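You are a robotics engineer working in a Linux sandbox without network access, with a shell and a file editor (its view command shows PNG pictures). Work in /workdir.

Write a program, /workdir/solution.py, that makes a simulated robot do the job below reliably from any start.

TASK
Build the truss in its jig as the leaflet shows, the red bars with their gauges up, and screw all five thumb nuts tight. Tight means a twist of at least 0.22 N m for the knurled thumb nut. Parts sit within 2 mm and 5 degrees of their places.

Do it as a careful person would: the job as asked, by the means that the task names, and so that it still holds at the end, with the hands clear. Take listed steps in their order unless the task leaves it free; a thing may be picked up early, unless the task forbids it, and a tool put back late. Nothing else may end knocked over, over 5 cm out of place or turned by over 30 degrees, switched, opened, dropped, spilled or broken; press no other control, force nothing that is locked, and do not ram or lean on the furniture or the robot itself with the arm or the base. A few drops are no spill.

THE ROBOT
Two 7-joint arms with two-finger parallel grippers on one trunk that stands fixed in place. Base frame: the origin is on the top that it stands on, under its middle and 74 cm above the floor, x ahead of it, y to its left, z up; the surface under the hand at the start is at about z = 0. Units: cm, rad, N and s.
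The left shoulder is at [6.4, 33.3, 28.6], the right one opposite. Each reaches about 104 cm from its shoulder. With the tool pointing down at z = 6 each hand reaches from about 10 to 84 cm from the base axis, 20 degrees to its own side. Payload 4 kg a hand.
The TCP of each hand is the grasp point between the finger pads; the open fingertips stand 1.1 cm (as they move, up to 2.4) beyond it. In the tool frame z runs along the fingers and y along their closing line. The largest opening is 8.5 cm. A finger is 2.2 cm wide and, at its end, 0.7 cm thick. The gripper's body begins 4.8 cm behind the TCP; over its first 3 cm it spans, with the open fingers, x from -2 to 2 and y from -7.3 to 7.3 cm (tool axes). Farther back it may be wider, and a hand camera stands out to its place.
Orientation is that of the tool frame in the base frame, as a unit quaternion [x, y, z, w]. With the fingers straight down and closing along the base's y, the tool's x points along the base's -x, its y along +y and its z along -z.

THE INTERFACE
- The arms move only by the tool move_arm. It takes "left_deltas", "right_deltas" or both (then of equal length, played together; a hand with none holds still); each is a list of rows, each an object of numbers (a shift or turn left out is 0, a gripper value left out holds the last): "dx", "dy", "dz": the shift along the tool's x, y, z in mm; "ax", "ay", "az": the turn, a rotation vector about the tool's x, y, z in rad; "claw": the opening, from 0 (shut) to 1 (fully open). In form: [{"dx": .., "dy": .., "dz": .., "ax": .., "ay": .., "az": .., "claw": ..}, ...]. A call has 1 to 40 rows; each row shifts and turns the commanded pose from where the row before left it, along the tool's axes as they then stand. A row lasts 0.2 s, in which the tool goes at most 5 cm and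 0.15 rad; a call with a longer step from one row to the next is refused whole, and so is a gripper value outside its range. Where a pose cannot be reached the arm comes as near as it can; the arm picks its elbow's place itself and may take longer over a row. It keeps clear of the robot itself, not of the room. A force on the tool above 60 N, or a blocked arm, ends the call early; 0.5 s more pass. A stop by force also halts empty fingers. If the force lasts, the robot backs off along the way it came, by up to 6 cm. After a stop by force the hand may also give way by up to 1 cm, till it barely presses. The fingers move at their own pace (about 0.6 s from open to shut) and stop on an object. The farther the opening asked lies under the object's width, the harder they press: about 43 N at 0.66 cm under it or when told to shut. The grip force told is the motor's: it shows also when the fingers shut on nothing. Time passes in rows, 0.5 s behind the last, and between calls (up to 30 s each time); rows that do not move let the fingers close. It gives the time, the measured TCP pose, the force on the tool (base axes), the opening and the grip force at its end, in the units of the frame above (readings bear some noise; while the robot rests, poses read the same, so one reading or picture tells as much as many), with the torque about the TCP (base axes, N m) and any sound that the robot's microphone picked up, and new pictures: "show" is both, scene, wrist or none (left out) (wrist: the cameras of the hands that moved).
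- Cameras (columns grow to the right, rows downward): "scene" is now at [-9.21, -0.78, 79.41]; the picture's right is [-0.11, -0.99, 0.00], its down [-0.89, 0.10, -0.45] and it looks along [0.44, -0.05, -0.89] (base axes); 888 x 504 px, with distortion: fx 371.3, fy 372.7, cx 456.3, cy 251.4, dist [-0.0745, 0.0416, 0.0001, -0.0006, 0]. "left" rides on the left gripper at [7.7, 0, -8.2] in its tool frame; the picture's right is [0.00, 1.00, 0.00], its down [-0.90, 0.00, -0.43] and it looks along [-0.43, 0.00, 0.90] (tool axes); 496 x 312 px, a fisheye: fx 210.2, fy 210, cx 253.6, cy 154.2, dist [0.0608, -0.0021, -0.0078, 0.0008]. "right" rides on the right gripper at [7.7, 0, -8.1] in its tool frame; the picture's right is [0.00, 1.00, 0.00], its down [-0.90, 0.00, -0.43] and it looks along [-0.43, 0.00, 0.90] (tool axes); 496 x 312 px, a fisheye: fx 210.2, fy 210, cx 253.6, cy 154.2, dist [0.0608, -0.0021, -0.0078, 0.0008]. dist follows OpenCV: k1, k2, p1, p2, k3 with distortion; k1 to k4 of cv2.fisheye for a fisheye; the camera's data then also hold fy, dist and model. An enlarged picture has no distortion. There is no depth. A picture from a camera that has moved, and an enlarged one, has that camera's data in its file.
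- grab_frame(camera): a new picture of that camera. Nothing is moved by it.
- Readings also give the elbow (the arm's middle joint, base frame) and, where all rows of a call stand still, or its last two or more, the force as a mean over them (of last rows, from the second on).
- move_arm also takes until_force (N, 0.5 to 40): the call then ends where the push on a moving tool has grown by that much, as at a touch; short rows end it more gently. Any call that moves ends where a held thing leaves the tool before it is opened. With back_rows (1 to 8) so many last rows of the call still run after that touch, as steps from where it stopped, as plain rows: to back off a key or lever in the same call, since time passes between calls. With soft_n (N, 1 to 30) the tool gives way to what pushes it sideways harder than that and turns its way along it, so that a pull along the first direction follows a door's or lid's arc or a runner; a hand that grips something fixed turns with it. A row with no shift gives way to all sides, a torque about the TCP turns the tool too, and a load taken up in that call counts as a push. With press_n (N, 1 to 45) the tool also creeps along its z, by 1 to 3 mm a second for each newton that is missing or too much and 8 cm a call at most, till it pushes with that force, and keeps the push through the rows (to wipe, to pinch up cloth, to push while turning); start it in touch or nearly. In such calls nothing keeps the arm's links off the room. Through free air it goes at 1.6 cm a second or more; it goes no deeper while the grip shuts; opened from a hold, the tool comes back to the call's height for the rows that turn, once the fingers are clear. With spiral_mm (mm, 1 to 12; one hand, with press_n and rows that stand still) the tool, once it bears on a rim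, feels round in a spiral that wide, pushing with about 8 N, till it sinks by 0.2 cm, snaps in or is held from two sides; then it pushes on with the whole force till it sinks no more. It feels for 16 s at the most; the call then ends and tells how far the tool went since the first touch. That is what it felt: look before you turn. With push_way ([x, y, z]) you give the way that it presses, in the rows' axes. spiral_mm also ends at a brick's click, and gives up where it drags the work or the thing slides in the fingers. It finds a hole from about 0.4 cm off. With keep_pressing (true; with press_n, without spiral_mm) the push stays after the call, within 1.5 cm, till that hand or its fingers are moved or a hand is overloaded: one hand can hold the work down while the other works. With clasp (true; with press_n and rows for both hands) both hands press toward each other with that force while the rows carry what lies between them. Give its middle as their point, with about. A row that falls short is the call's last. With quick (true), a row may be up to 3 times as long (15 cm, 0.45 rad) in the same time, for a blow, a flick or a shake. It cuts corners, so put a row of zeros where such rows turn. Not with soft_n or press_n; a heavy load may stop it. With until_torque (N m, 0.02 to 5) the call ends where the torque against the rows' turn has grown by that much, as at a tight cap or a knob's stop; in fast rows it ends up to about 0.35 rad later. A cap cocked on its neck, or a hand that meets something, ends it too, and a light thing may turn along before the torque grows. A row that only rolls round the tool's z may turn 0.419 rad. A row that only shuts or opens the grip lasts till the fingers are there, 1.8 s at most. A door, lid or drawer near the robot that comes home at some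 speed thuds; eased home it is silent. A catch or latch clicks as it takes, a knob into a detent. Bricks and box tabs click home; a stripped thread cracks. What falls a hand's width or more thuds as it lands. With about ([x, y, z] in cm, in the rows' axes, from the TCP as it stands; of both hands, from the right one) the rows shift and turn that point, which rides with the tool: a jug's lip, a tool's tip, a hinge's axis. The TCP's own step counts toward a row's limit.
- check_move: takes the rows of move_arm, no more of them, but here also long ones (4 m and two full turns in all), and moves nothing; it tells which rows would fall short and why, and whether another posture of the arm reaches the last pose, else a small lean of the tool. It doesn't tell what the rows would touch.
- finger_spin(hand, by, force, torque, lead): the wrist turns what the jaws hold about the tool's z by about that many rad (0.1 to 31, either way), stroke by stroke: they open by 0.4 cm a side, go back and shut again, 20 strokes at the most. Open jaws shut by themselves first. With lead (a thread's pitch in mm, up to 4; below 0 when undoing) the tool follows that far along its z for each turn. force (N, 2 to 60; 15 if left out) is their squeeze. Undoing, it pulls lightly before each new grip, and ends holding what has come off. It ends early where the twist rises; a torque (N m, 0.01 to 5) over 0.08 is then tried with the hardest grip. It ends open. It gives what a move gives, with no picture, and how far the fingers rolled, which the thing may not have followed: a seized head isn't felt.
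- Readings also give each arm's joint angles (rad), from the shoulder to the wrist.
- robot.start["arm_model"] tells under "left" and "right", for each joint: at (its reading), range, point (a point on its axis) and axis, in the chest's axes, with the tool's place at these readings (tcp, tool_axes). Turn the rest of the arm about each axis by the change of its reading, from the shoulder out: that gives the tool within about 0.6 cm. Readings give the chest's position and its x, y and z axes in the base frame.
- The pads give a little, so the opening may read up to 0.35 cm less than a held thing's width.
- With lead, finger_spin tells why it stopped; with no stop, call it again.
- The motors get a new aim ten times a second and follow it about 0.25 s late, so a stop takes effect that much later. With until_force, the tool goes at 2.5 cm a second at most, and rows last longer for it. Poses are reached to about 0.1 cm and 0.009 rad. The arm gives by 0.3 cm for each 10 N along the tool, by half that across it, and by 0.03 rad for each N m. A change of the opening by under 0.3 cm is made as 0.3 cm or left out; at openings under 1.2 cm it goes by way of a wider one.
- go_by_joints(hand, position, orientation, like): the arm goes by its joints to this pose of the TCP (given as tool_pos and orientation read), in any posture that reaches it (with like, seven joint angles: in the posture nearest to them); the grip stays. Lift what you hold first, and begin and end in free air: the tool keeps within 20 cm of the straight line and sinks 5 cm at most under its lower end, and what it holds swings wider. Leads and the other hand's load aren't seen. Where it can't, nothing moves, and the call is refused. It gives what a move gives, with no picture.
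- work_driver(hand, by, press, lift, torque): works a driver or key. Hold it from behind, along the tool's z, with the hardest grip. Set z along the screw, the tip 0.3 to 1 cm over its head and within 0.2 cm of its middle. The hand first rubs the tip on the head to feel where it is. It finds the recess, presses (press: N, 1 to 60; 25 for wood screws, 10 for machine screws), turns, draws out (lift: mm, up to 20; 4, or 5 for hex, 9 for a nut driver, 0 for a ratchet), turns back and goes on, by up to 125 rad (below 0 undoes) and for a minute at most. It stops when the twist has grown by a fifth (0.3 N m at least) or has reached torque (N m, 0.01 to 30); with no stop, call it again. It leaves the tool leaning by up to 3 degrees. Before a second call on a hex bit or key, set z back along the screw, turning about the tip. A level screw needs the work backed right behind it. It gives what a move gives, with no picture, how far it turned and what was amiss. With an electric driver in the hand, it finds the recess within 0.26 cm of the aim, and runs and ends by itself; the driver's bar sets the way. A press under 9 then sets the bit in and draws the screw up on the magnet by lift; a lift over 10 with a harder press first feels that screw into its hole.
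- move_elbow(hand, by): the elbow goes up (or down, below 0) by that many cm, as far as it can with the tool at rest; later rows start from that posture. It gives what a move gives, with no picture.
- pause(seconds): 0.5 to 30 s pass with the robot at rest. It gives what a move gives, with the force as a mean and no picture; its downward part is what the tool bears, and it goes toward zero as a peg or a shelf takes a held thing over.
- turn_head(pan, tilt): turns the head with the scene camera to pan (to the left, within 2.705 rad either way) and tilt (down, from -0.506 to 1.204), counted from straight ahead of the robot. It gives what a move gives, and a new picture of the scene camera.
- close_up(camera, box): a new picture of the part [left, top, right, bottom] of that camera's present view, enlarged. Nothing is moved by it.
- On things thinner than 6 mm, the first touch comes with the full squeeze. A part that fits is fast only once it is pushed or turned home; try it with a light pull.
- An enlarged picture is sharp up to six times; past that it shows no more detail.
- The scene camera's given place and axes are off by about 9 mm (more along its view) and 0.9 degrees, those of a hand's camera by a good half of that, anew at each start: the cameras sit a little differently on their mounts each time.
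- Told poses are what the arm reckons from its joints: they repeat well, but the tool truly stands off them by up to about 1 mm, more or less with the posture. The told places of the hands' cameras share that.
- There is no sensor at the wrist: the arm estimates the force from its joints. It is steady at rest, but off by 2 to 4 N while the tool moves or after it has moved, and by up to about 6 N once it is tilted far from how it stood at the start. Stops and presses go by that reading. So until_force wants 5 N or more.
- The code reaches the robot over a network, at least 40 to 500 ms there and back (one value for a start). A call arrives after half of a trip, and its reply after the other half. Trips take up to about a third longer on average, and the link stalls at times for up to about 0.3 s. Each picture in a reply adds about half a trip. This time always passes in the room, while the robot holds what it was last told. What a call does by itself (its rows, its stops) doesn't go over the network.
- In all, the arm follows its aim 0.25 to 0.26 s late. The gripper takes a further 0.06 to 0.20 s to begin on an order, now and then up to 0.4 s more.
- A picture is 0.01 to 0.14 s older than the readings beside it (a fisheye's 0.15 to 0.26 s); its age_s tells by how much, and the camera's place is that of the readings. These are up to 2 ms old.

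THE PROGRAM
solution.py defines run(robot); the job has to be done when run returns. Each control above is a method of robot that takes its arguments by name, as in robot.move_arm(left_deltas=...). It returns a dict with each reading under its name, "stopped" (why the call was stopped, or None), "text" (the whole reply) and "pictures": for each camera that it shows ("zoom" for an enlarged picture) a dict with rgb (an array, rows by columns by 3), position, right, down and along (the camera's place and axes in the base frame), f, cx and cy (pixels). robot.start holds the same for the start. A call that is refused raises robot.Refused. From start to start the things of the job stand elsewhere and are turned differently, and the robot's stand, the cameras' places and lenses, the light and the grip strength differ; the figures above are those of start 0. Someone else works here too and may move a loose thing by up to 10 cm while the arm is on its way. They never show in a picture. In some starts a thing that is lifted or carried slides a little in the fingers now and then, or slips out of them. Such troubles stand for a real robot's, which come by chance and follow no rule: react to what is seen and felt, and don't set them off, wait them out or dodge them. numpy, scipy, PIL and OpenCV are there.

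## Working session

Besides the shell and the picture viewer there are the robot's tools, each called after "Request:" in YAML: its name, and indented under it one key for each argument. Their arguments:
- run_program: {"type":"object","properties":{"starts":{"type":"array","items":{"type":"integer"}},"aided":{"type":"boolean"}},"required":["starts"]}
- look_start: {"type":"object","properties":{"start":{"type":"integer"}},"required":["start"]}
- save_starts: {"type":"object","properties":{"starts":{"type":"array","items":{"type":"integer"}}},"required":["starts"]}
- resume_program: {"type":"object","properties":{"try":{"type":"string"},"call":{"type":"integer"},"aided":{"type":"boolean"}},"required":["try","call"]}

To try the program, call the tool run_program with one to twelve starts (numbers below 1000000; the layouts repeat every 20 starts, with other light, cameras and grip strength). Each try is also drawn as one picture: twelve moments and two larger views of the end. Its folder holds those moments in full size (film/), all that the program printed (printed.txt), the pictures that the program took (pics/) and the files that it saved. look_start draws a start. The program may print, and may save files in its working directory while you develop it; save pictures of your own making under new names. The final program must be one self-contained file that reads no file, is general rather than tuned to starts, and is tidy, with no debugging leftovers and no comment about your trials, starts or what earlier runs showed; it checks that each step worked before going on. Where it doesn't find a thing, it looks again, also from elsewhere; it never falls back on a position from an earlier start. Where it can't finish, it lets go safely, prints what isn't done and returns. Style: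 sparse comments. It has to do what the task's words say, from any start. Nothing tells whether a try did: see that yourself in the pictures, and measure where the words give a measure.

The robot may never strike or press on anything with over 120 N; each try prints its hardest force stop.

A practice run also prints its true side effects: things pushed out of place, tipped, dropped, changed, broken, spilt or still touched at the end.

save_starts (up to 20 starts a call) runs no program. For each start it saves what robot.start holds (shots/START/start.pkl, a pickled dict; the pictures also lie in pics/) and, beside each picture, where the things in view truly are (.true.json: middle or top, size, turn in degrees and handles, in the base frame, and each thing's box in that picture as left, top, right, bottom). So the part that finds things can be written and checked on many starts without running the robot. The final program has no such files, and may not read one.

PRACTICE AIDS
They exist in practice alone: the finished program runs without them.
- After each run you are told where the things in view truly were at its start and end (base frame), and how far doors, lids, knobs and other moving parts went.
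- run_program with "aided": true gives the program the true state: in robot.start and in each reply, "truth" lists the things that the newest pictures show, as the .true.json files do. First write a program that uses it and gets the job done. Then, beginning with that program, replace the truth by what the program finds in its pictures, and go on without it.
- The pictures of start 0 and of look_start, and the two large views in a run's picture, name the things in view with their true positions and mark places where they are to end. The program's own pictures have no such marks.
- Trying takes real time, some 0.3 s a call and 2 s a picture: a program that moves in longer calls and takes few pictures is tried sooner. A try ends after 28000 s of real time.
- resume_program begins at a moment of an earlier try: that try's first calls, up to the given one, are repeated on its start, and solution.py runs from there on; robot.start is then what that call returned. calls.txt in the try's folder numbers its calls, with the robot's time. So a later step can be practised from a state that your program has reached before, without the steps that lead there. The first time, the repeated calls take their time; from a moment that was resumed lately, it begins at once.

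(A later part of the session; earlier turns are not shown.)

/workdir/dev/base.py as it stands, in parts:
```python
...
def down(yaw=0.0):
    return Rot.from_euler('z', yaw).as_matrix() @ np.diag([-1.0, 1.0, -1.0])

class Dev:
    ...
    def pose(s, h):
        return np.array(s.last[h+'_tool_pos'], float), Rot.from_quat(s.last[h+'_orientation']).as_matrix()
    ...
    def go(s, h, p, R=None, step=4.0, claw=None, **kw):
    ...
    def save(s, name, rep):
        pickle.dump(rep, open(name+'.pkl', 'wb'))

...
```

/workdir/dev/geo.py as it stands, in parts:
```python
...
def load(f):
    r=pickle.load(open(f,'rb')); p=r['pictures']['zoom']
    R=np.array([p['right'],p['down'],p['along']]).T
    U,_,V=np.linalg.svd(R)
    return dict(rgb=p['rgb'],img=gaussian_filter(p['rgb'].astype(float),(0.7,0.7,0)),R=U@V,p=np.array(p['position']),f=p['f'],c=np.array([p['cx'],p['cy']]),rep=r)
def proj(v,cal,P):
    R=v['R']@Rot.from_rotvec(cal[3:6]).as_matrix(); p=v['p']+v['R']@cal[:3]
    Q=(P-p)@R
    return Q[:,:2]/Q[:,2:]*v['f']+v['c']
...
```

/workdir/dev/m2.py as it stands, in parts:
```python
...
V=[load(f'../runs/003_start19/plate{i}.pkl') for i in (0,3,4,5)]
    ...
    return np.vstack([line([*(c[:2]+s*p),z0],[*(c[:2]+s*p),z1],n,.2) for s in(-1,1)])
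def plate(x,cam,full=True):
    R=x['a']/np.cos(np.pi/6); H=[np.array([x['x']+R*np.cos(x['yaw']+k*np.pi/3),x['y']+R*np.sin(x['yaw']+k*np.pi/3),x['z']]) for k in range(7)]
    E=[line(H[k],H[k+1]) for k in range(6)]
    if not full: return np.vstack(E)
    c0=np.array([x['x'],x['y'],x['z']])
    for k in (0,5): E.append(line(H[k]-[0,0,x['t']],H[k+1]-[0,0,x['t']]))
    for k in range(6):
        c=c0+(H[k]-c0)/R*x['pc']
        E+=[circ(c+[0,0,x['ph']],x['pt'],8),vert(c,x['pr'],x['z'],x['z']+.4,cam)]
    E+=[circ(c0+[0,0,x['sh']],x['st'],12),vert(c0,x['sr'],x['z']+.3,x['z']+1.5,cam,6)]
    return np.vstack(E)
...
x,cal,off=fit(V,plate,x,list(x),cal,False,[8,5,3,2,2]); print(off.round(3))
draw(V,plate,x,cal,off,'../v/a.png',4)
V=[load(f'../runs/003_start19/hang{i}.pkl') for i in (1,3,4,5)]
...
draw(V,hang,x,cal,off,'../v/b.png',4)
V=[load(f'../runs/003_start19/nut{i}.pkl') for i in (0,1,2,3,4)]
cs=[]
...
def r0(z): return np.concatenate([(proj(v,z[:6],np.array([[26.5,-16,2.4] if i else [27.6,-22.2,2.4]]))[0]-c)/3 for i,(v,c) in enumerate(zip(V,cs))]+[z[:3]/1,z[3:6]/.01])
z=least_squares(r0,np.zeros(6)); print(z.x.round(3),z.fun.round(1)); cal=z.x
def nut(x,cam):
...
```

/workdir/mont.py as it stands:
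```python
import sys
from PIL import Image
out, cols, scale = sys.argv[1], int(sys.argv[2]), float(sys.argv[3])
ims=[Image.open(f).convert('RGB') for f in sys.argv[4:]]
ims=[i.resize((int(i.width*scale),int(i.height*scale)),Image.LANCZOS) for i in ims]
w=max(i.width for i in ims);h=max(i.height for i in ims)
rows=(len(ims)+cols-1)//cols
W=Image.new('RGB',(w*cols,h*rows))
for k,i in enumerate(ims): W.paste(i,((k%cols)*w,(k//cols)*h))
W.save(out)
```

View /workdir/v/a.png

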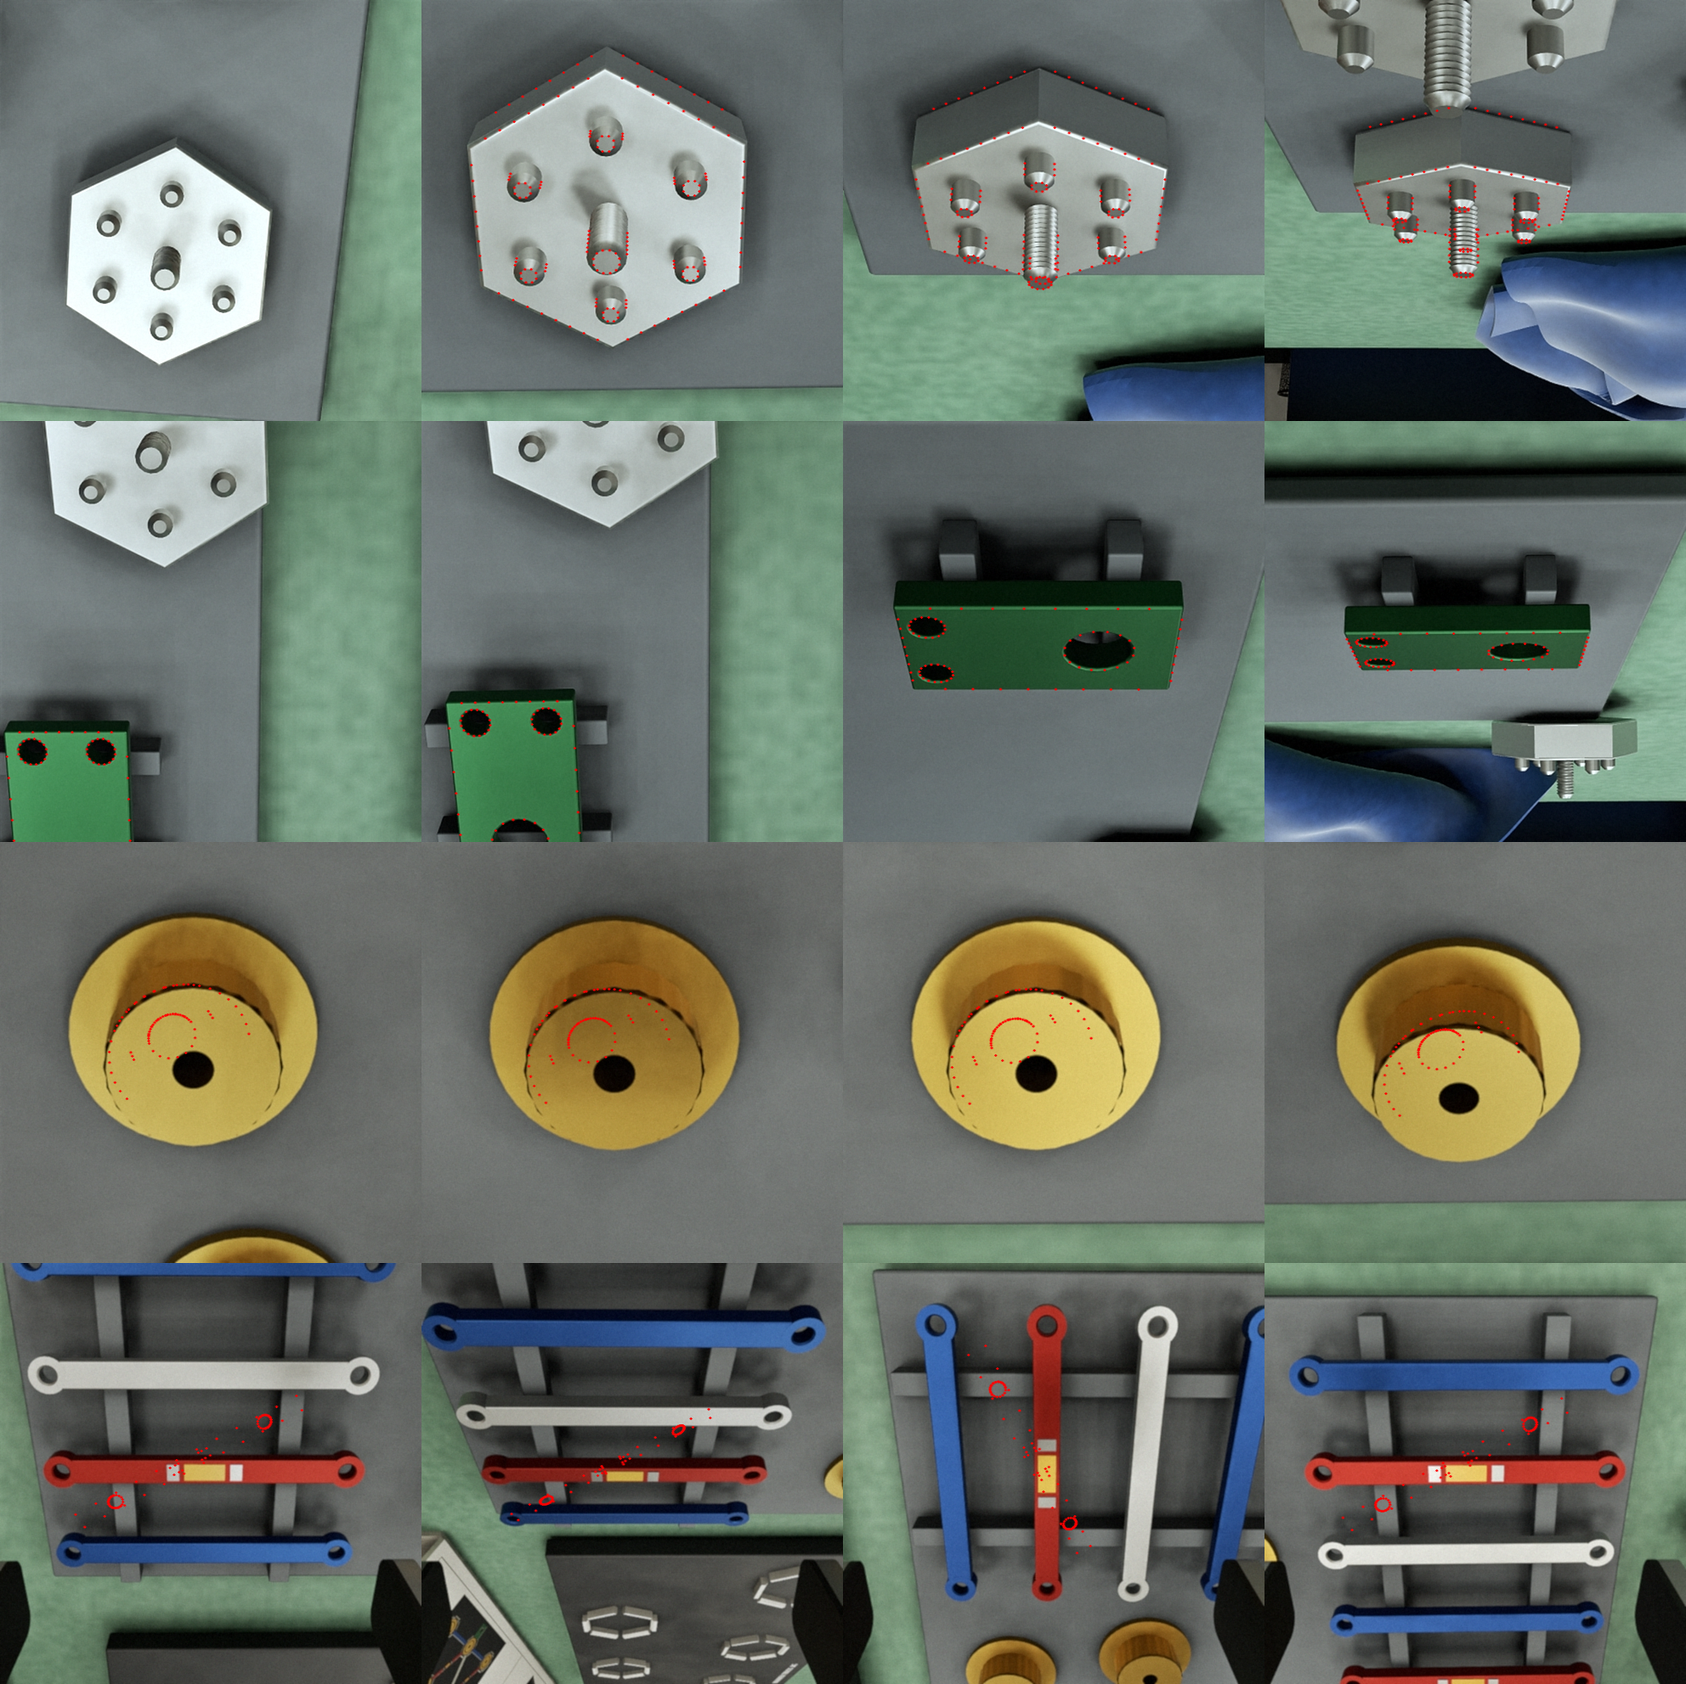

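```bash
cd /workdir/dev && export OMP_NUM_THREADS=1 && python3 - <<'E'
s=open('m2.py').read()
a=s[:s.index("def plate")]
b=s[s.index("V=[load(f'../runs/003_start19/nut"):]
i=b.index("def r0"); j=b.index("z=least_squares")
b=b[:i]+"""B=load('../runs/003_start19/bar3.pkl'); B1=load('../runs/003_start19/bar1.pkl')
def r0(z): return np.concatenate([(proj(v,z[:6],np.array([[26.5,-16,2.4]]))[0]-c)/3 for v,c in zip(V[1:],cs[1:])]+[z[:3]/1,z[3:6]/.01,
 (proj(B,z,np.array([[42.5,-17.7,2.4],[32.5,-17.7,2.4]]))-(np.array([[1046,1324],[1046,1588]])/.85-[992,1488])).ravel()/3,
 (proj(B1,z,np.array([[42.5,-17.7,2.4],[32.5,-17.7,2.4]]))-(np.array([[61,1472],[347,1472]])/.85-[0,1488])).ravel()/3])
"""+b[j:]
open('m3.py','w').write(a+b)
E
python3 m3.py | grep -v '^ \[\|^\[\['; cd ..; python3 mont.py v/a.png 1 0.7 v/c.png v/d.png
```

```text
[ 0.358  0.084 -0.09  -0.003  0.002  0.   ] [-1.   2.   0.8  0.5 -0.5 -1.9 -0.2 -2.1  0.4  0.1 -0.1 -0.3  0.2  0.
  0.9  1.5  1.3  1.5 -0.6  0.1  0.5  0.1]
{'x': 26.515, 'y': -15.917} 
cal [0.1311, 1.1194, 0.8029, 0.0616, 0.0127, 0.0127] med 0.311 off 0.058
{'x': 26.512, 'y': -15.924, 'z': 2.459, 'hr': 0.311, 'kr': 1.315, 'fz': 1.218, 'bz': 0.941, 'ko': 1.331} 
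cal [0.0699, 0.1863, 0.5987, 0.0009, 0.017, 0.0016] med 0.085 off 0.011
{'x': 37.547, 'y': -17.596, 'yaw': 0.002} 
cal [0.0726, -0.345, 0.2893, -0.028, 0.0151, -0.0009] med 0.629 off 0.087
{'x': 37.503, 'y': -17.624, 'z': 2.552, 'yaw': 0.001, 'w': 0.434, 'h': 4.919, 'hr': 0.311, 'er': 0.595, 'g1': 0.708, 'g2': 0.87, 'g3': 1.303} 
cal [0.0578, 0.0845, -0.0329, -0.0074, 0.0187, 0.0007] med 0.148 off 0.017
```

View /workdir/v/a.png

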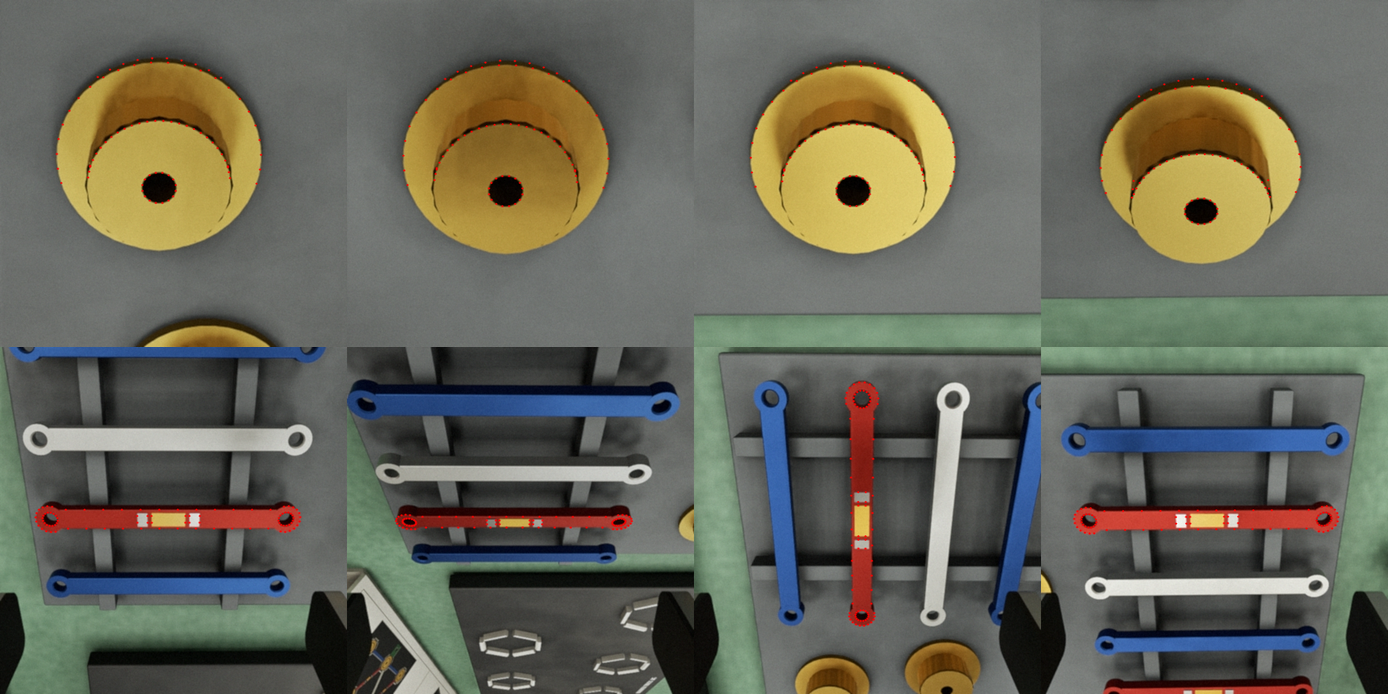

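```bash
cd /workdir && cat >> dev/base.py <<'E'

def tip(g):
    return 2.4 - 5.7 + np.sqrt(5.7**2 - (g/2 - 0.55)**2)
def like(h, p, R):
    s = 1 if h == 'left' else -1
    w = p - 30.95*R[:, 2] - [6, 33*s, 28.57]
    az = np.arctan2(w[1], w[0]); L = np.linalg.norm(w)
    j4 = np.arccos(np.clip((L*L - 42.08**2 - 31.43**2)/(2*42.08*31.43), -1, 1))
    j2 = np.arccos(w[2]/L) - np.arctan2(31.43*np.sin(j4), 42.08 + 31.43*np.cos(j4))
    psi = (np.arctan2(R[1, 0], R[0, 0]) - az + np.pi) % (2*np.pi) - np.pi
    return [float(v) for v in (-s*az, j2, 0, j4, 0, np.pi - j2 - j4, -s*psi)]
def quat(R): return [float(v) for v in Rot.from_matrix(R).as_quat()]
E
cat dev/base.py > solution.py && cat >> solution.py <<'E'

def run(robot):
    d = Dev(robot)
    D = np.radians
    def short(r, h):
        print({k: v for k, v in r.items() if k not in ('text', 'pictures', 'truth') and not k.startswith(('chest', 'head', 'left' if h == 'right' else 'right'))})
    def gbj(h, p, R):
        p = np.array(p, float); L = like(h, p, R)
        t = time.time()
        d.last = robot.go_by_joints(hand=h, position=p.tolist(), orientation=quat(R), like=L)
        print('gbj', np.round(L, 2), time.time()-t); short(d.last, h)
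    def pic(h, name, box=[130, 60, 378, 308]):
        r = robot.close_up(camera=h, box=box); r['state'] = d.last; d.save(name, r)
    def claw(h, g):
        d.last = robot.move_arm(**{h+'_deltas': [dict(claw=g/8.5)]}); short(d.last, h)
    def fine(h, p, R, **kw):
        d.go(h, p, R, **kw); d.go(h, p, R)
    h = 'right'
    gbj(h, [36, -25, 22], down(D(180)))
    h = 'left'
    gbj(h, [36, 25, 22], down(D(180)))
    for i in range(3):
        d.last = robot.move_arm(left_deltas=[{}]); print(d.last['left_tool_pos'], d.last['left_orientation'], d.last['clock'])
    for i in range(4):
        d.last = robot.move_arm(left_deltas=[dict(dx=0.3)]); print(d.last['left_tool_pos'], d.last['left_orientation'], d.last['clock'])
    print(robot.check_move(left_deltas=[dict(dz=100), dict(dx=-200), dict(dx=200), dict(az=3.5)]))
    print(robot.check_move(left_deltas=[dict(dz=100), dict(dy=100)]))
    R = down(D(180))
    for src, dst in (([38.5, 34.3], [26.6, 8.5]), ([38.5, 42.7], [26.6, -4.5])):
        z = 1.5 + tip(4.4)
        d.go(h, [*src, z+4], R, claw=5.6/8.5); pic(h, 'p_pre')
        fine(h, [*src, z], R)
        claw(h, 3.8)
        d.go(h, [*src, z+4], R); pic(h, 'p_held')
        fine(h, [*dst, z+3], R); pic(h, 'p_over')
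        d.go(h, [*dst, z+0.4], R, step=0.3, until_force=8)
        claw(h, 5.6)
        d.go(h, [*dst, z+5], R); pic(h, 'p_done')
    d.go(h, [35, 45, 20], R)
    h = 'right'
    src = [37.5, -14.3]; z = 1.6 + tip(0.8)
    d.go(h, [*src, z+4], R, claw=2.4/8.5); pic(h, 'b_pre')
    fine(h, [*src, z], R)
    claw(h, 0)
    d.go(h, [*src, z+4], R); pic(h, 'b_held')
    R = down(D(270)); dst = [26.6, 2]
    fine(h, [*dst, z+4], R); fine(h, [*dst, z+1.8], R); pic(h, 'b_over')
    d.go(h, [*dst, z+0.6], R, step=0.2, until_force=8)
    claw(h, 2.0)
    d.go(h, [*dst, z+5], R); pic(h, 'b_done')
    src = [26.5, -16]; z = 1.35 + tip(2.7)
    d.go(h, [*src, z+4], R, claw=4.4/8.5); pic(h, 'n_pre')
    fine(h, [*src, z], R)
    claw(h, 2.0)
    d.go(h, [*src, z+5], R); pic(h, 'n_held')
    dst = [26.6, -4.5]
    fine(h, [*dst, z+5], R); pic(h, 'n_over')
    fine(h, [*dst, z+3.6], R); pic(h, 'n_over2')
    d.go(h, [*dst, z+2.5], R, step=0.1, until_force=6); short(d.last, h)
    for i in range(4):
        t = time.time()
        d.last = robot.finger_spin(hand=h, by=25, force=15, torque=0.3, lead=1.0); print(time.time()-t); short(d.last, h)
        pic(h, f'n_spin{i}')
    d.go(h, [*dst, z+9]); pic(h, 'n_done')
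E
```

```text
(no output)
```

Request:
run_program:
  starts: [19]
  aided: true

```text
start 19: the program ran to its end; ended at 270 s after 80 calls; force stops 0; side effects: none; picture: runs/004_start19/film.png
truly, at the start (base frame, cm): truss jig middle [31.0, 8.5, 1.3], turned -90.0 degrees; gusset plate middle [38.5, 42.7, 2.2], turned -90.0 degrees; gusset plate middle [38.5, 34.3, 2.2], turned -90.0 degrees; gusset plate middle [31.8, 39.2, 2.2], turned -175.0 degrees; gusset plate middle [30.2, 32.2, 2.2], turned -117.0 degrees; gusset plate middle [18.6, 48.0, 1.9], turned 177.0 degrees; chord bar middle [37.5, -14.3, 2.1], turned 0.0 degrees; chord bar middle [37.5, -24.5, 2.1], turned 0.0 degrees; chord bar middle [37.5, -31.3, 2.1], turned 0.0 degrees; plain bar middle [37.5, -21.1, 2.1], turned 0.0 degrees; plain bar middle [37.5, -34.7, 2.1], turned 0.0 degrees; gauged bar middle [37.5, -17.7, 2.1], turned 0.0 degrees; gauged bar middle [37.5, -27.9, 2.1], turned 0.0 degrees; load hanger middle [21.7, 34.3, 1.9], turned -90.0 degrees; knurled thumb nut middle [26.5, -16.0, 1.6], turned -90.0 degrees; knurled thumb nut middle [27.6, -22.2, 1.6], turned 95.0 degrees
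truly, at the end (base frame, cm): truss jig middle [31.0, 8.5, 1.3], turned -90.0 degrees; gusset plate middle [26.6, -4.5, 2.8], turned -92.0 degrees; gusset plate middle [26.6, 8.5, 2.8], turned -91.0 degrees; gusset plate middle [31.8, 39.2, 2.2], turned -175.0 degrees; gusset plate middle [30.2, 32.2, 2.2], turned -117.0 degrees; gusset plate middle [18.6, 48.0, 1.9], turned 177.0 degrees; chord bar middle [26.6, 2.0, 2.9], turned 90.0 degrees; chord bar middle [37.5, -24.5, 2.1], turned 0.0 degrees; chord bar middle [37.5, -31.3, 2.1], turned 0.0 degrees; plain bar middle [37.5, -21.1, 2.1], turned 0.0 degrees; plain bar middle [37.5, -34.7, 2.1], turned 0.0 degrees; gauged bar middle [37.5, -17.7, 2.1], turned 0.0 degrees; gauged bar middle [37.5, -27.9, 2.1], turned 0.0 degrees; load hanger middle [21.7, 34.3, 1.9], turned -90.0 degrees; knurled thumb nut middle [26.6, -4.5, 4.0], turned -93.0 degrees; knurled thumb nut middle [27.6, -22.2, 1.6], turned 95.0 degrees
er_force': 41.0, 'right_joint angles': [0.641, 0.55, -0.408, 2.131, 0.415, 0.543, 0.215], 'right_elbow': [23.79, -20.49, 64.6], "right joints allow a turn about the tool's z of": [4.887, -3.665], 'stopped in row 10 (right hand)': "the force on the tool changed by as much as was asked; the commanded pose now lies on the row's line, as far along as the tool got"}
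96.98166918754578
{'stopped': None, 'clock': 146.8, 'right_tool_pos': [26.55, -4.49, 6.57], 'right_orientation': [-0.086, 0.996, 0.001, -0.004], 'right_force': [-0.6, -1.2, -1.6], 'right_mean force': [-0.64, -1.21, -1.65], 'right_wrist_torque': [0.13, -0.3, 0.02], 'right_finger_gap': 3.92, 'right_gripper_force': 0.1, 'right_joint angles': [1.571, 0.654, 0.902, 2.168, -0.826, 0.717, -3.065], 'right_elbow': [6.81, -6.98, 61.7], 'fingers rolled': 17.104, 'strokes': 6}
108.16736340522766
{'stopped': None, 'clock': 218.5, 'right_tool_pos': [26.63, -4.45, 6.4], 'right_orientation': [-0.084, 0.996, 0.001, -0.001], 'right_force': [-0.6, 0.1, -1.7], 'right_mean force': [-0.65, 0.1, -1.69], 'right_wrist_torque': [0.08, 0.01, -0.03], 'right_finger_gap': 3.92, 'right_gripper_force': 0.0, 'right_joint angles': [1.576, 0.661, 0.906, 2.169, -0.836, 0.714, -3.063], 'right_elbow': [6.72, -6.81, 61.5], 'fingers rolled': 15.708, 'strokes': 6}
56.333375215530396
{'stopped': 'the twist at the wrist rose to the torque asked for', 'clock': 257.6, 'right_tool_pos': [26.57, -4.52, 6.31], 'right_orientation': [0.912, -0.409, -0.002, -0.006], 'right_force': [0.4, -0.7, -1.6], 'right_mean force': [0.4, -0.76, -1.56], 'right_wrist_torque': [0.12, -0.12, 0.07], 'right_finger_gap': 3.97, 'right_gripper_force': 0.0, 'right_joint angles': [1.171, 0.52, 0.314, 2.169, -0.347, 0.489, -1.431], 'right_elbow': [14.7, -13.79, 65.02], 'fingers rolled': 4.957, 'strokes': 4}
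16.290981769561768
{'stopped': 'the twist at the wrist rose to the torque asked for', 'clock': 269.1, 'right_tool_pos': [26.56, -4.52, 6.31], 'right_orientation': [0.907, -0.421, -0.001, -0.004], 'right_force': [0.3, 1.5, -0.6], 'right_mean force': [0.3, 1.5, -0.57], 'right_wrist_torque': [-0.22, -0.03, 0.03], 'right_finger_gap': 3.97, 'right_gripper_force': 0.1, 'right_joint angles': [1.18, 0.522, 0.325, 2.168, -0.353, 0.492, -1.452], 'right_elbow': [14.59, -13.7, 64.99], 'fingers rolled': 0.035, 'strokes': 2}
go right [26.6  -4.5  12.69] err [-0.03  -0.09  -0.014] [ 0.0018 -0.0009  0.0018] None [0.4, 1.1, -1.7] [1.262, 0.374, 0.419, 2.107, -0.241, 0.696, -1.552] 270.2
```

```bash
cd /workdir; head -57 runs/004_start19/printed.txt | sed "s/'left_/'/g; s/'right_/'/g" | cut -c1-520 | awk '/^go/{print substr($0,1,125); next} NR>14{print substr($0,1,330); next} {print}'; python3 mont.py v/a.png 5 0.72 $(ls runs/004_start19/pics/*_zoom.png | sed -n '5,17p;20,21p')
```

```text
gbj [ 0.26  0.12  0.    2.04  0.    0.98 -0.26] 6.9590089321136475
{'stopped': None, 'clock': 8.2, 'tool_pos': [35.98, -25.0, 22.04], 'orientation': [1.0, 0.0, 0.002, 0.001], 'force': [-0.8, -0.5, -1.7], 'wrist_torque': [0.1, -0.22, 0.11], 'finger_gap': 8.51, 'gripper_force': 0.1, 'joint angles': [0.316, 0.112, 0.063, 2.046, -0.005, 0.981, -0.251], 'elbow': [10.69, -31.98, 70.4]}
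gbj [ 0.26  0.12  0.    2.04  0.    0.98 -0.26] 7.85687780380249
{'stopped': None, 'clock': 16.6, 'tool_pos': [35.97, 25.02, 22.05], 'orientation': [1.0, -0.002, -0.002, 0.0], 'force': [0.8, -0.2, 0.1], 'wrist_torque': [0.35, -0.12, 0.21], 'finger_gap': 8.51, 'gripper_force': 0.1, 'joint angles': [0.265, 0.117, 0.01, 2.04, -0.002, 0.988, -0.25], 'elbow': [10.89, 32.19, 70.4]}
[35.97, 25.02, 22.04] [1.0, -0.002, -0.002, 0.0] 17.3
[35.97, 25.02, 22.04] [1.0, -0.002, -0.002, 0.0] 18.1
[35.97, 25.02, 22.04] [1.0, -0.002, -0.002, 0.0] 18.9
[35.97, 25.02, 22.04] [1.0, -0.002, -0.002, 0.0] 19.7
[36.06, 25.04, 22.03] [1.0, -0.002, -0.002, 0.0] 20.5
[36.06, 25.04, 22.04] [1.0, -0.002, -0.002, 0.0] 21.2
[36.06, 25.04, 22.04] [1.0, -0.002, -0.002, 0.0] 22.0
{'stopped': None, 'text': 'left hand would fall short: row 2, 3 (row 2: joint 4 at its end (1 is at the shoulder); short by 7.5 cm and 0.0 rad; another posture of the arm reaches the last pose)', 'left hand would fall short': 'row 2, 3 (row 2: joint 4 at its end (1 is at the shoulder); short by 7.5 cm and 0.0 rad; another posture of the arm reaches the last pose)', 'truth': [{'name': 'truss jig', 'centre': [31.0, 8.5, 1.3], 'size': [34.0, 22.0, 2.6], 'yaw': -90.0, 'tilt': 0, 'foot_top_z': [0.0, 2.6]}, {'name': 'gus
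{'stopped': None, 'text': 'every row is in reach', 'every row is in reach': '', 'truth': [{'name': 'truss jig', 'centre': [31.0, 8.5, 1.3], 'size': [34.0, 22.0, 2.6], 'yaw': -90.0, 'tilt': 0, 'foot_top_z': [0.0, 2.6]}, {'name': 'gusset plate', 'centre': [38.5, 42.7, 2.2], 'size': [5.1, 4.4, 2.7], 'yaw': -90.0, 'tilt': 0, 'foot_top_z': [0.8, 3.5]}, {'name': 'gusset plate', 'centre': [38.5, 34.3, 2.2], 'size': [5.1, 4.4, 2.7], 'yaw': -90.0, 'tilt': 0, 'foot_top_z': [0.8, 3.5]}, {'name': 'gusset plate', 'centre': [31.
go left [38.5  34.3   7.66] err [ 0.04   0.    -0.046] [-0.002 -0.002  0.004] None [0.1, -1.0, 0.4] [-0.003, 0.445, 0.054, 2.
go left [38.5  34.3   3.66] err [ 0.02  -0.06  -0.046] [0.    0.    0.004] None [0.1, 0.2, 0.7] [-0.012, 0.557, 0.04, 2.253, 
go left [38.5  34.3   3.66] err [0.01  0.06  0.104] [-0.    -0.002 -0.006] None [0.3, 0.7, 0.4] [-0.017, 0.552, 0.037, 2.253,
{'stopped': None, 'clock': 26.5, 'tool_pos': [38.51, 34.37, 3.78], 'orientation': [1.0, -0.003, 0.002, 0.0], 'force': [0.3, 1.0, 0.7], 'mean force': [0.27, 0.89, 0.6], 'wrist_torque': [-0.08, -0.02, 0.25], 'finger_gap': 5.09, 'gripper_force': 43.0, 'joint angles': [-0.019, 0.552, 0.037, 2.253, -0.061, 0.335, 0.113], 'elbow': [28
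go left [38.5  34.3   7.66] err [ 0.02  -0.01  -0.076] [-0.    -0.002  0.004] None [0.5, -0.3, -0.8] [-0.003, 0.447, 0.054, 2
go left [26.6   8.5   6.66] err [-0.06  -0.04  -0.036] [ 0.004  0.006 -0.004] None [0.2, 0.8, -1.5] [0.951, 0.468, 0.11, 2.24
go left [26.6   8.5   6.66] err [0.01  0.05  0.024] [ 0.002 -0.002 -0.004] None [0.6, -0.9, 0.3] [0.958, 0.463, 0.117, 2.25, 
go left [26.6   8.5   4.06] err [ 0.04  -0.04   0.334] [-0.006 -0.002  0.006] stopped in row 9 (left hand): the force on the 
{'stopped': None, 'clock': 34.5, 'tool_pos': [26.64, 8.46, 4.39], 'orientation': [1.0, 0.003, 0.001, 0.003], 'force': [1.7, 0.3, -0.3], 'mean force': [1.61, 0.16, -0.13], 'wrist_torque': [0.14, -0.07, 0.2], 'finger_gap': 5.63, 'gripper_force': 0.1, 'joint angles': [0.934, 0.529, 0.091, 2.269, -0.14, 0.344, -0.73], 'elbow': [19.1
go left [26.6   8.5   8.66] err [-0.01  -0.01  -0.006] [-0.    -0.004  0.004] None [2.0, 0.1, 0.6] [0.974, 0.408, 0.133, 2.23
go left [38.5  42.7   7.66] err [0.08  0.01  0.044] [ 0.     0.    -0.004] None [0.1, 0.8, -0.4] [-0.244, 0.464, 0.066, 2.175
go left [38.5  42.7   3.66] err [-0.04  -0.12   0.014] [ 0.     0.002 -0.004] None [0.4, 0.6, 0.3] [-0.253, 0.569, 0.051, 2.2
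go left [38.5  42.7   3.66] err [0.    0.06  0.014] [0.    0.    0.006] None [1.5, 0.3, 0.9] [-0.255, 0.571, 0.052, 2.208, -0
{'stopped': None, 'clock': 41.3, 'tool_pos': [38.5, 42.76, 3.7], 'orientation': [1.0, 0.003, 0.0, -0.001], 'force': [1.1, -0.1, 1.8], 'mean force': [1.33, 0.0, 1.41], 'wrist_torque': [0.22, -0.02, 0.14], 'finger_gap': 5.09, 'gripper_force': 42.8, 'joint angles': [-0.253, 0.569, 0.054, 2.208, -0.077, 0.367, 0.365], 'elbow': [27.7
go left [38.5  42.7   7.66] err [ 0.02  -0.07  -0.046] [ 0.     0.004 -0.004] None [1.1, -0.7, -0.8] [-0.241, 0.466, 0.066, 2
go left [26.6  -4.5   6.66] err [ 0.23   0.04  -0.076] [-0.004 -0.002  0.   ] None [1.4, -0.3, -0.9] [1.182, 0.616, 0.173, 1.
go left [26.6  -4.5   6.66] err [-0.1    0.02  -0.036] [ 0.006 -0.002  0.   ] None [-0.2, -0.1, -0.5] [1.194, 0.616, 0.178, 1
go left [26.6  -4.5   4.06] err [0.02  0.    0.264] [-0.002 -0.002  0.   ] None [-1.7, 1.5, 3.2] [1.176, 0.663, 0.161, 1.916,
{'stopped': None, 'clock': 51.1, 'tool_pos': [26.62, -4.52, 4.17], 'orientation': [1.0, 0.0, 0.0, 0.001], 'force': [-0.3, 0.2, 1.1], 'mean force': [-0.98, 0.66, 1.31], 'wrist_torque': [0.31, -0.23, 0.32], 'finger_gap': 5.63, 'gripper_force': 0.1, 'joint angles': [1.175, 0.667, 0.159, 1.916, -0.182, 0.571, -0.897], 'elbow': [16.5
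go left [26.6  -4.5   8.66] err [ 0.03  -0.02  -0.006] [-0.004 -0.002  0.   ] None [1.0, -1.8, 0.3] [1.194, 0.574, 0.183, 1.8
go left [35 45 20] err [-0.13 -0.04  0.22] [0.006 0.006 0.006] None [1.0, 1.3, 1.0] [0.082, 0.155, 0.541, 2.084, -0.091, 0.92
go right [ 37.5 -14.3   8. ] err [-0.03   0.07  -0.038] [-0.006  0.002 -0.002] None [-0.3, -0.1, -0.6] [0.541, 0.497, 0.007, 
go right [ 37.5 -14.3   4. ] err [ 0.01  -0.11   0.062] [0.006 0.002 0.006] None [-1.1, 0.0, -0.8] [0.52, 0.59, -0.007, 2.121
go right [ 37.5 -14.3   4. ] err [ 0.09   0.07  -0.028] [-0.002  0.    -0.002] None [0.2, -0.6, -2.7] [0.539, 0.593, 0.007, 2
{'stopped': None, 'clock': 60.5, 'tool_pos': [37.56, -14.23, 3.94], 'orientation': [1.0, -0.001, 0.0, 0.002], 'force': [0.1, -0.1, -2.4], 'mean force': [0.1, -0.25, -2.29], 'wrist_torque': [0.1, -0.08, -0.04], 'finger_gap': 0.91, 'gripper_force': 43.3, 'joint angles': [0.539, 0.595, 0.007, 2.115, -0.003, 0.433, -0.534], 'elbow':
go right [ 37.5 -14.3   8. ] err [-0.09  -0.02   0.052] [-0.    -0.004 -0.002] None [1.3, 1.3, -2.5] [0.539, 0.492, 0.007, 2.
go right [26.6  2.   8. ] err [-0.02   0.08   0.012] [-0.     -0.0028 -0.0014] None [1.0, 0.3, -2.1] [0.754, 0.597, -0.405, 1
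go right [26.6  2.   8. ] err [ 0.02  -0.08   0.152] [0.0014 0.0042 0.0071] None [0.0, -1.0, -3.2] [0.737, 0.597, -0.417, 1.9
go right [26.6  2.   5.8] err [ 0.05   0.02  -0.128] [ 0.0028 -0.0028 -0.0028] None [0.3, 0.8, -2.4] [0.775, 0.642, -0.374, 1
go right [26.6  2.   5.8] err [-0.02  -0.02   0.092] [ 0.0014 -0.0042 -0.0028] None [0.1, 1.5, -1.7] [0.773, 0.637, -0.377, 1
go right [26.6  2.   4.6] err [-0.03   0.05   0.132] [ 0.0014  0.0042 -0.0028] None [-0.3, -0.3, 2.8] [0.777, 0.665, -0.368, 
{'stopped': None, 'clock': 70.3, 'tool_pos': [26.56, 2.02, 4.6], 'orientation': [0.708, 0.706, -0.001, -0.002], 'force': [-0.8, 0.8, 0.0], 'mean force': [-0.74, 0.47, 0.67], 'wrist_torque': [-0.16, -0.23, -0.05], 'finger_gap': 1.95, 'gripper_force': 0.2, 'joint angles': [0.777, 0.667, -0.367, 1.972, 0.408, 0.576, 0.148], 'elbow'
go right [26.6  2.   9. ] err [-0.01  -0.05   0.052] [-0.0028  0.      0.0071] None [-0.9, 1.0, -2.3] [0.738, 0.581, -0.424, 
go right [ 26.5  -16.     7.69] err [-0.04   0.03  -0.034] [0.     0.0028 0.    ] None [0.4, 0.9, -2.0] [0.358, 0.407, -0.419
go right [ 26.5  -16.     3.69] err [-0.04   0.02   0.016] [-0.0014  0.0014 -0.0028] None [-1.2, 0.3, -2.0] [0.499, 0.522, -0
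go right [ 26.5  -16.     3.69] err [ 0.06   0.01  -0.064] [-0.0028  0.     -0.0028] None [-1.3, -0.2, -2.2] [0.503, 0.525, -
{'stopped': None, 'clock': 76.5, 'tool_pos': [26.58, -15.98, 3.66], 'orientation': [0.708, 0.706, -0.001, 0.001], 'force': [-1.1, -0.5, -1.6], 'mean force': [-0.98, -0.45, -1.77], 'wrist_torque': [-0.17, -0.14, 0.03], 'finger_gap': 2.59, 'gripper_force': 41.7, 'joint angles': [0.501, 0.524, -0.244, 2.426, 0.545, 0.237, 0.325], '
go right [ 26.5  -16.     8.69] err [-0.15  -0.08   0.006] [-0.0014 -0.0014 -0.0028] None [0.7, 0.5, -3.1] [0.318, 0.377, -0.
go right [26.6  -4.5   8.69] err [0.07  0.11  0.066] [ 0.0014 -0.0014  0.0057] None [0.3, -0.8, -2.1] [0.609, 0.504, -0.447, 
go right [26.6  -4.5   8.69] err [-0.06  -0.08   0.026] [ 0.0042 -0.0014 -0.0028] None [0.5, -0.4, -1.2] [0.609, 0.501, -0.44
go right [26.6  -4.5   7.29] err [ 0.08  -0.04  -0.094] [ 0.0042 -0.0014 -0.0028] None [0.5, 0.6, -1.7] [0.63, 0.536, -0.415,
go right [26.6  -4.5   7.29] err [-0.01   0.03   0.016] [-0.0028 -0.0028  0.0071] None [-0.1, 0.2, -1.3] [0.639, 0.536, -0.41
go right [26.6  -4.5   6.19] err [-0.02  -0.05   0.586] [-0.0042  0.0014  0.    ] stopped in row 10 (right hand): the force o
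{'stopped': "stopped in row 10 (right hand): the force on the tool changed by as much as was asked; the commanded pose now lies on the row's line, as far along as the tool got", 'clock': 83.8, 'tool_pos': [26.58, -4.55, 6.78], 'orientation': [0.707, 0.707, -0.002, 0.001], 'force': [1.2, -0.9, -0.7], 'wrist_torque': [-0.06, 0.06,
```

View /workdir/v/a.png

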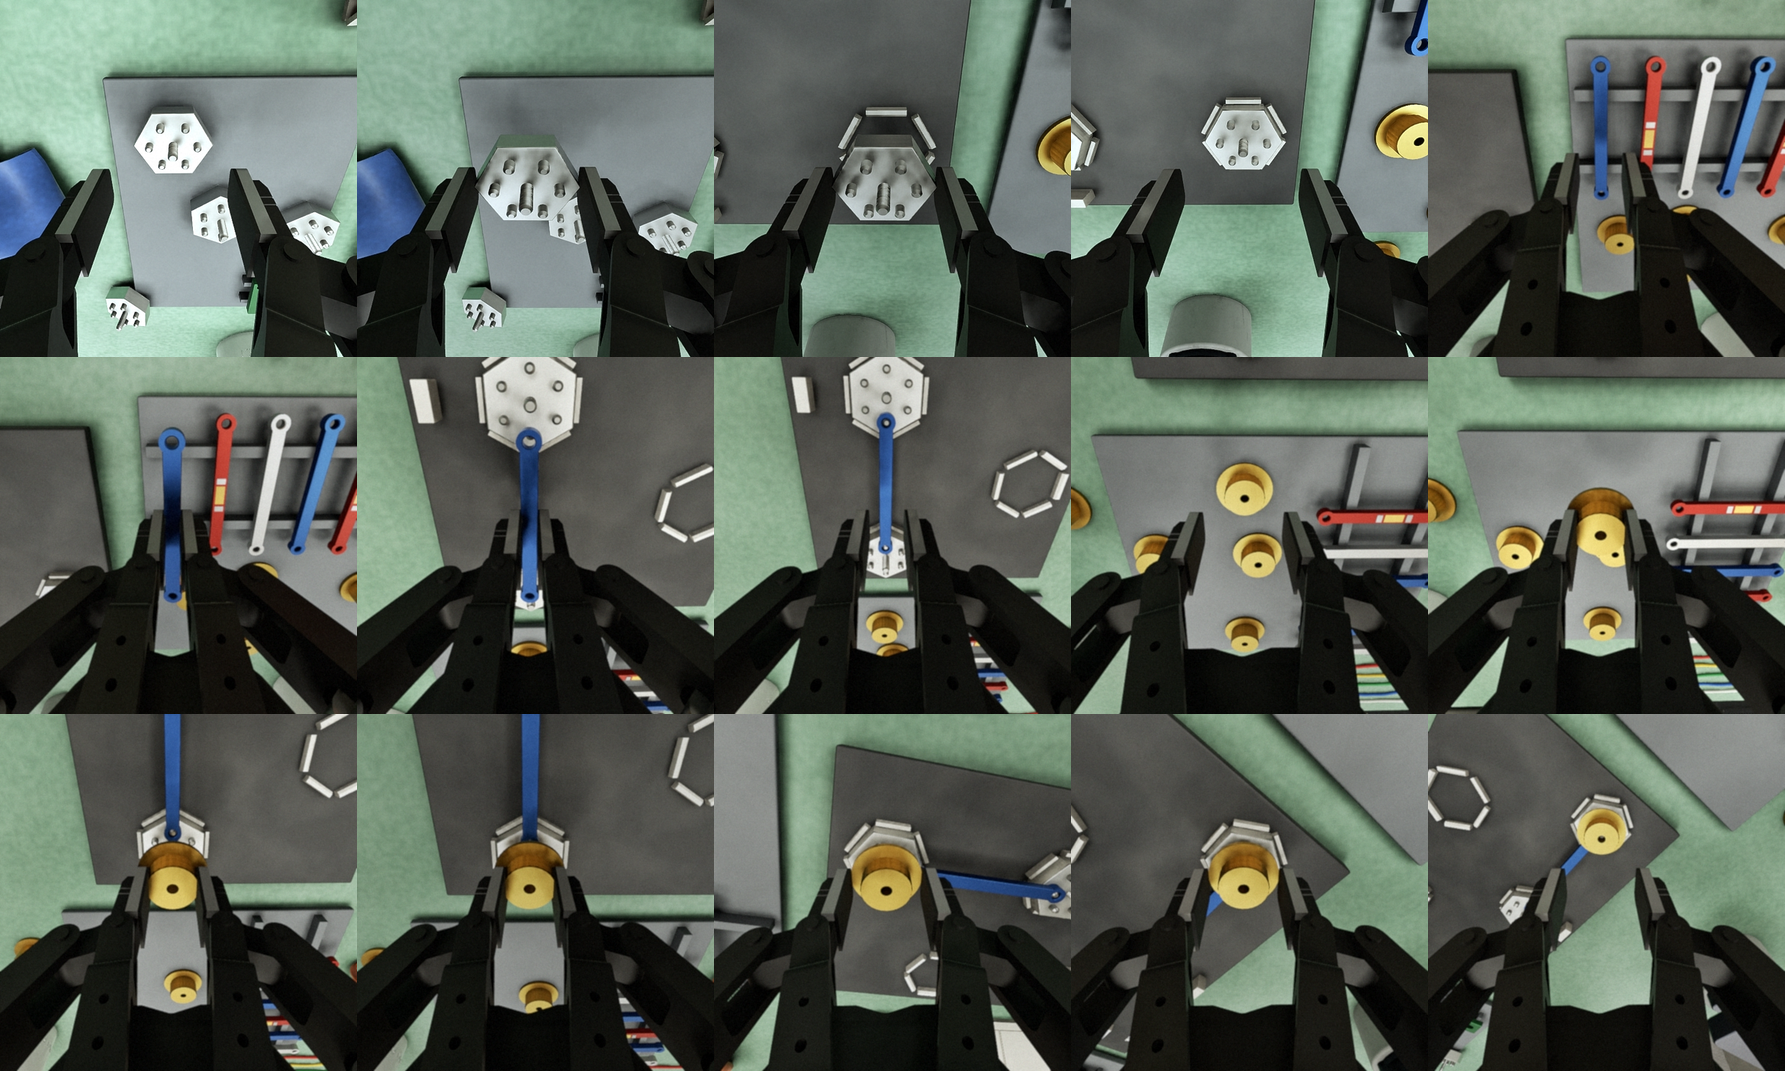

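```bash
cd /workdir && grep -n finger_spin runs/004_start19/calls.txt | head -1; cat dev/base.py > solution.py && cat >> solution.py <<'E'

def run(robot):
    d = Dev(robot); h = 'right'
    def mv(rows, tag='', **kw):
        t = time.time(); c = d.last['clock']
        try:
            d.last = r = robot.move_arm(right_deltas=rows, **kw)
        except robot.Refused as e:
            print('refused', e); return
        p, R = d.pose(h)
        extra = [k for k in r if not k.startswith(('left', 'right_', 'chest', 'head', 'text', 'clock', 'stopped', 'truth', 'pictures', 'right j'))]
        print(tag, 'dt %.1f real %.1f' % (r['clock']-c, time.time()-t), p, 'yaw %.3f' % np.arctan2(R[1, 0], R[0, 0]), r['right_force'], 'tz', r['right_wrist_torque'][2], r['right_finger_gap'], r['right_gripper_force'], 'j3,7', r['right_joint angles'][2], r['right_joint angles'][6], (r['stopped'] or '')[:60], [(k, r[k]) for k in extra])
        return r
    mv([dict(az=0.4, dz=0.05)], 'roll+dz')
    mv([dict(az=0.4, dx=0.05)], 'roll+dx')
    mv([dict(az=0.4)]*4, 'fwd')
    for i in range(9):
        mv([dict(claw=3.5/8.5)] + [dict(az=-0.4)]*13 + [dict(dz=0.8), dict(claw=2.4/8.5)], 'back')
        r = robot.close_up(camera=h, box=[190, 130, 316, 256]); r['state'] = d.last; d.save(f's{i}', r)
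        r = mv([dict(az=0.4)]*13, 'fwd', until_torque=0.2)
        if r['stopped']: break
    mv([{}]*2, 'rest')
    mv([dict(claw=3.5/8.5)], 'open')
    mv([dict(az=-0.3)]*3 if d.last['right_joint angles'][6] > -1 else [dict(az=0.1)], 'back')
    mv([dict(az=0.05)]*3, 'free')
    mv([dict(claw=0)], 'shut')
    for i in range(14):
        mv([dict(az=0.04)]*2, 'step')
    mv([dict(claw=3.5/8.5)], 'open')
    r = robot.close_up(camera=h, box=[190, 130, 316, 256]); r['state'] = d.last; d.save(f'send', r)
E
cat > dev/leaf.py <<'E'
import pickle,numpy as np,cv2
from scipy.optimize import least_squares
from scipy.spatial.transform import Rotation as Rot
from geo import *
v=load('../runs/002_start19/z0.pkl')
U=np.array([[115,413],[643,435],[680,46],[83,25]],float)
def C(z):
    x,y,a,w,l,t=z
    P=np.array([[0,w/2,0],[0,-w/2,0],[l*np.sin(t),-w/2,l*np.cos(t)],[l*np.sin(t),w/2,l*np.cos(t)]])
    return Rot.from_euler('z',a).apply(P)+[x,y,0.3]
r=least_squares(lambda z:(proj(v,np.zeros(6),C(z))-U).ravel(),[50,10,0,40,30,.3]); print(r.x.round(2),r.fun.round(1),C(r.x).round(1))
out=[]
for s in range(20):
    p=pickle.load(open(f'../shots/{s}/start.pkl','rb'))['pictures']['scene']
    R=np.array([p['right'],p['down'],p['along']])
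    X,Y=np.meshgrid(np.arange(65,0,-.3),np.arange(66,-60,-.3),indexing='ij')
    Q=(np.stack([X,Y,0*X],-1).reshape(-1,3)-p['position'])@R.T
    u,_=cv2.projectPoints(Q,np.zeros(3),np.zeros(3),np.array([[p['f'],0,p['cx']],[0,p['fy'],p['cy']],[0,0,1]]),p['dist'])
    im=cv2.remap(p['rgb'],u.reshape(*X.shape,2).astype(np.float32),None,cv2.INTER_LINEAR)
    im[int(15/.3)]=[255,0,0]; cv2.putText(im,str(s),(5,200),0,.7,(255,0,255),2)
    out.append(im)
cv2.imwrite('../v/a.png',np.vstack([np.hstack(out[i:i+4]) for i in range(0,20,4)])[...,::-1])
E
cd dev; python3 leaf.py
```

```text
71:71 146.8 s finger_spin
[46.9  13.07  0.05 42.7  30.59  0.53] [ 0.4 -0.8  0.8  0.9 -0.7 -0.4 -0.3  0.3] [[45.9 34.4  0.3]
 [47.9 -8.3  0.3]
 [63.2 -7.6 26.7]
 [61.3 35.1 26.7]]
```

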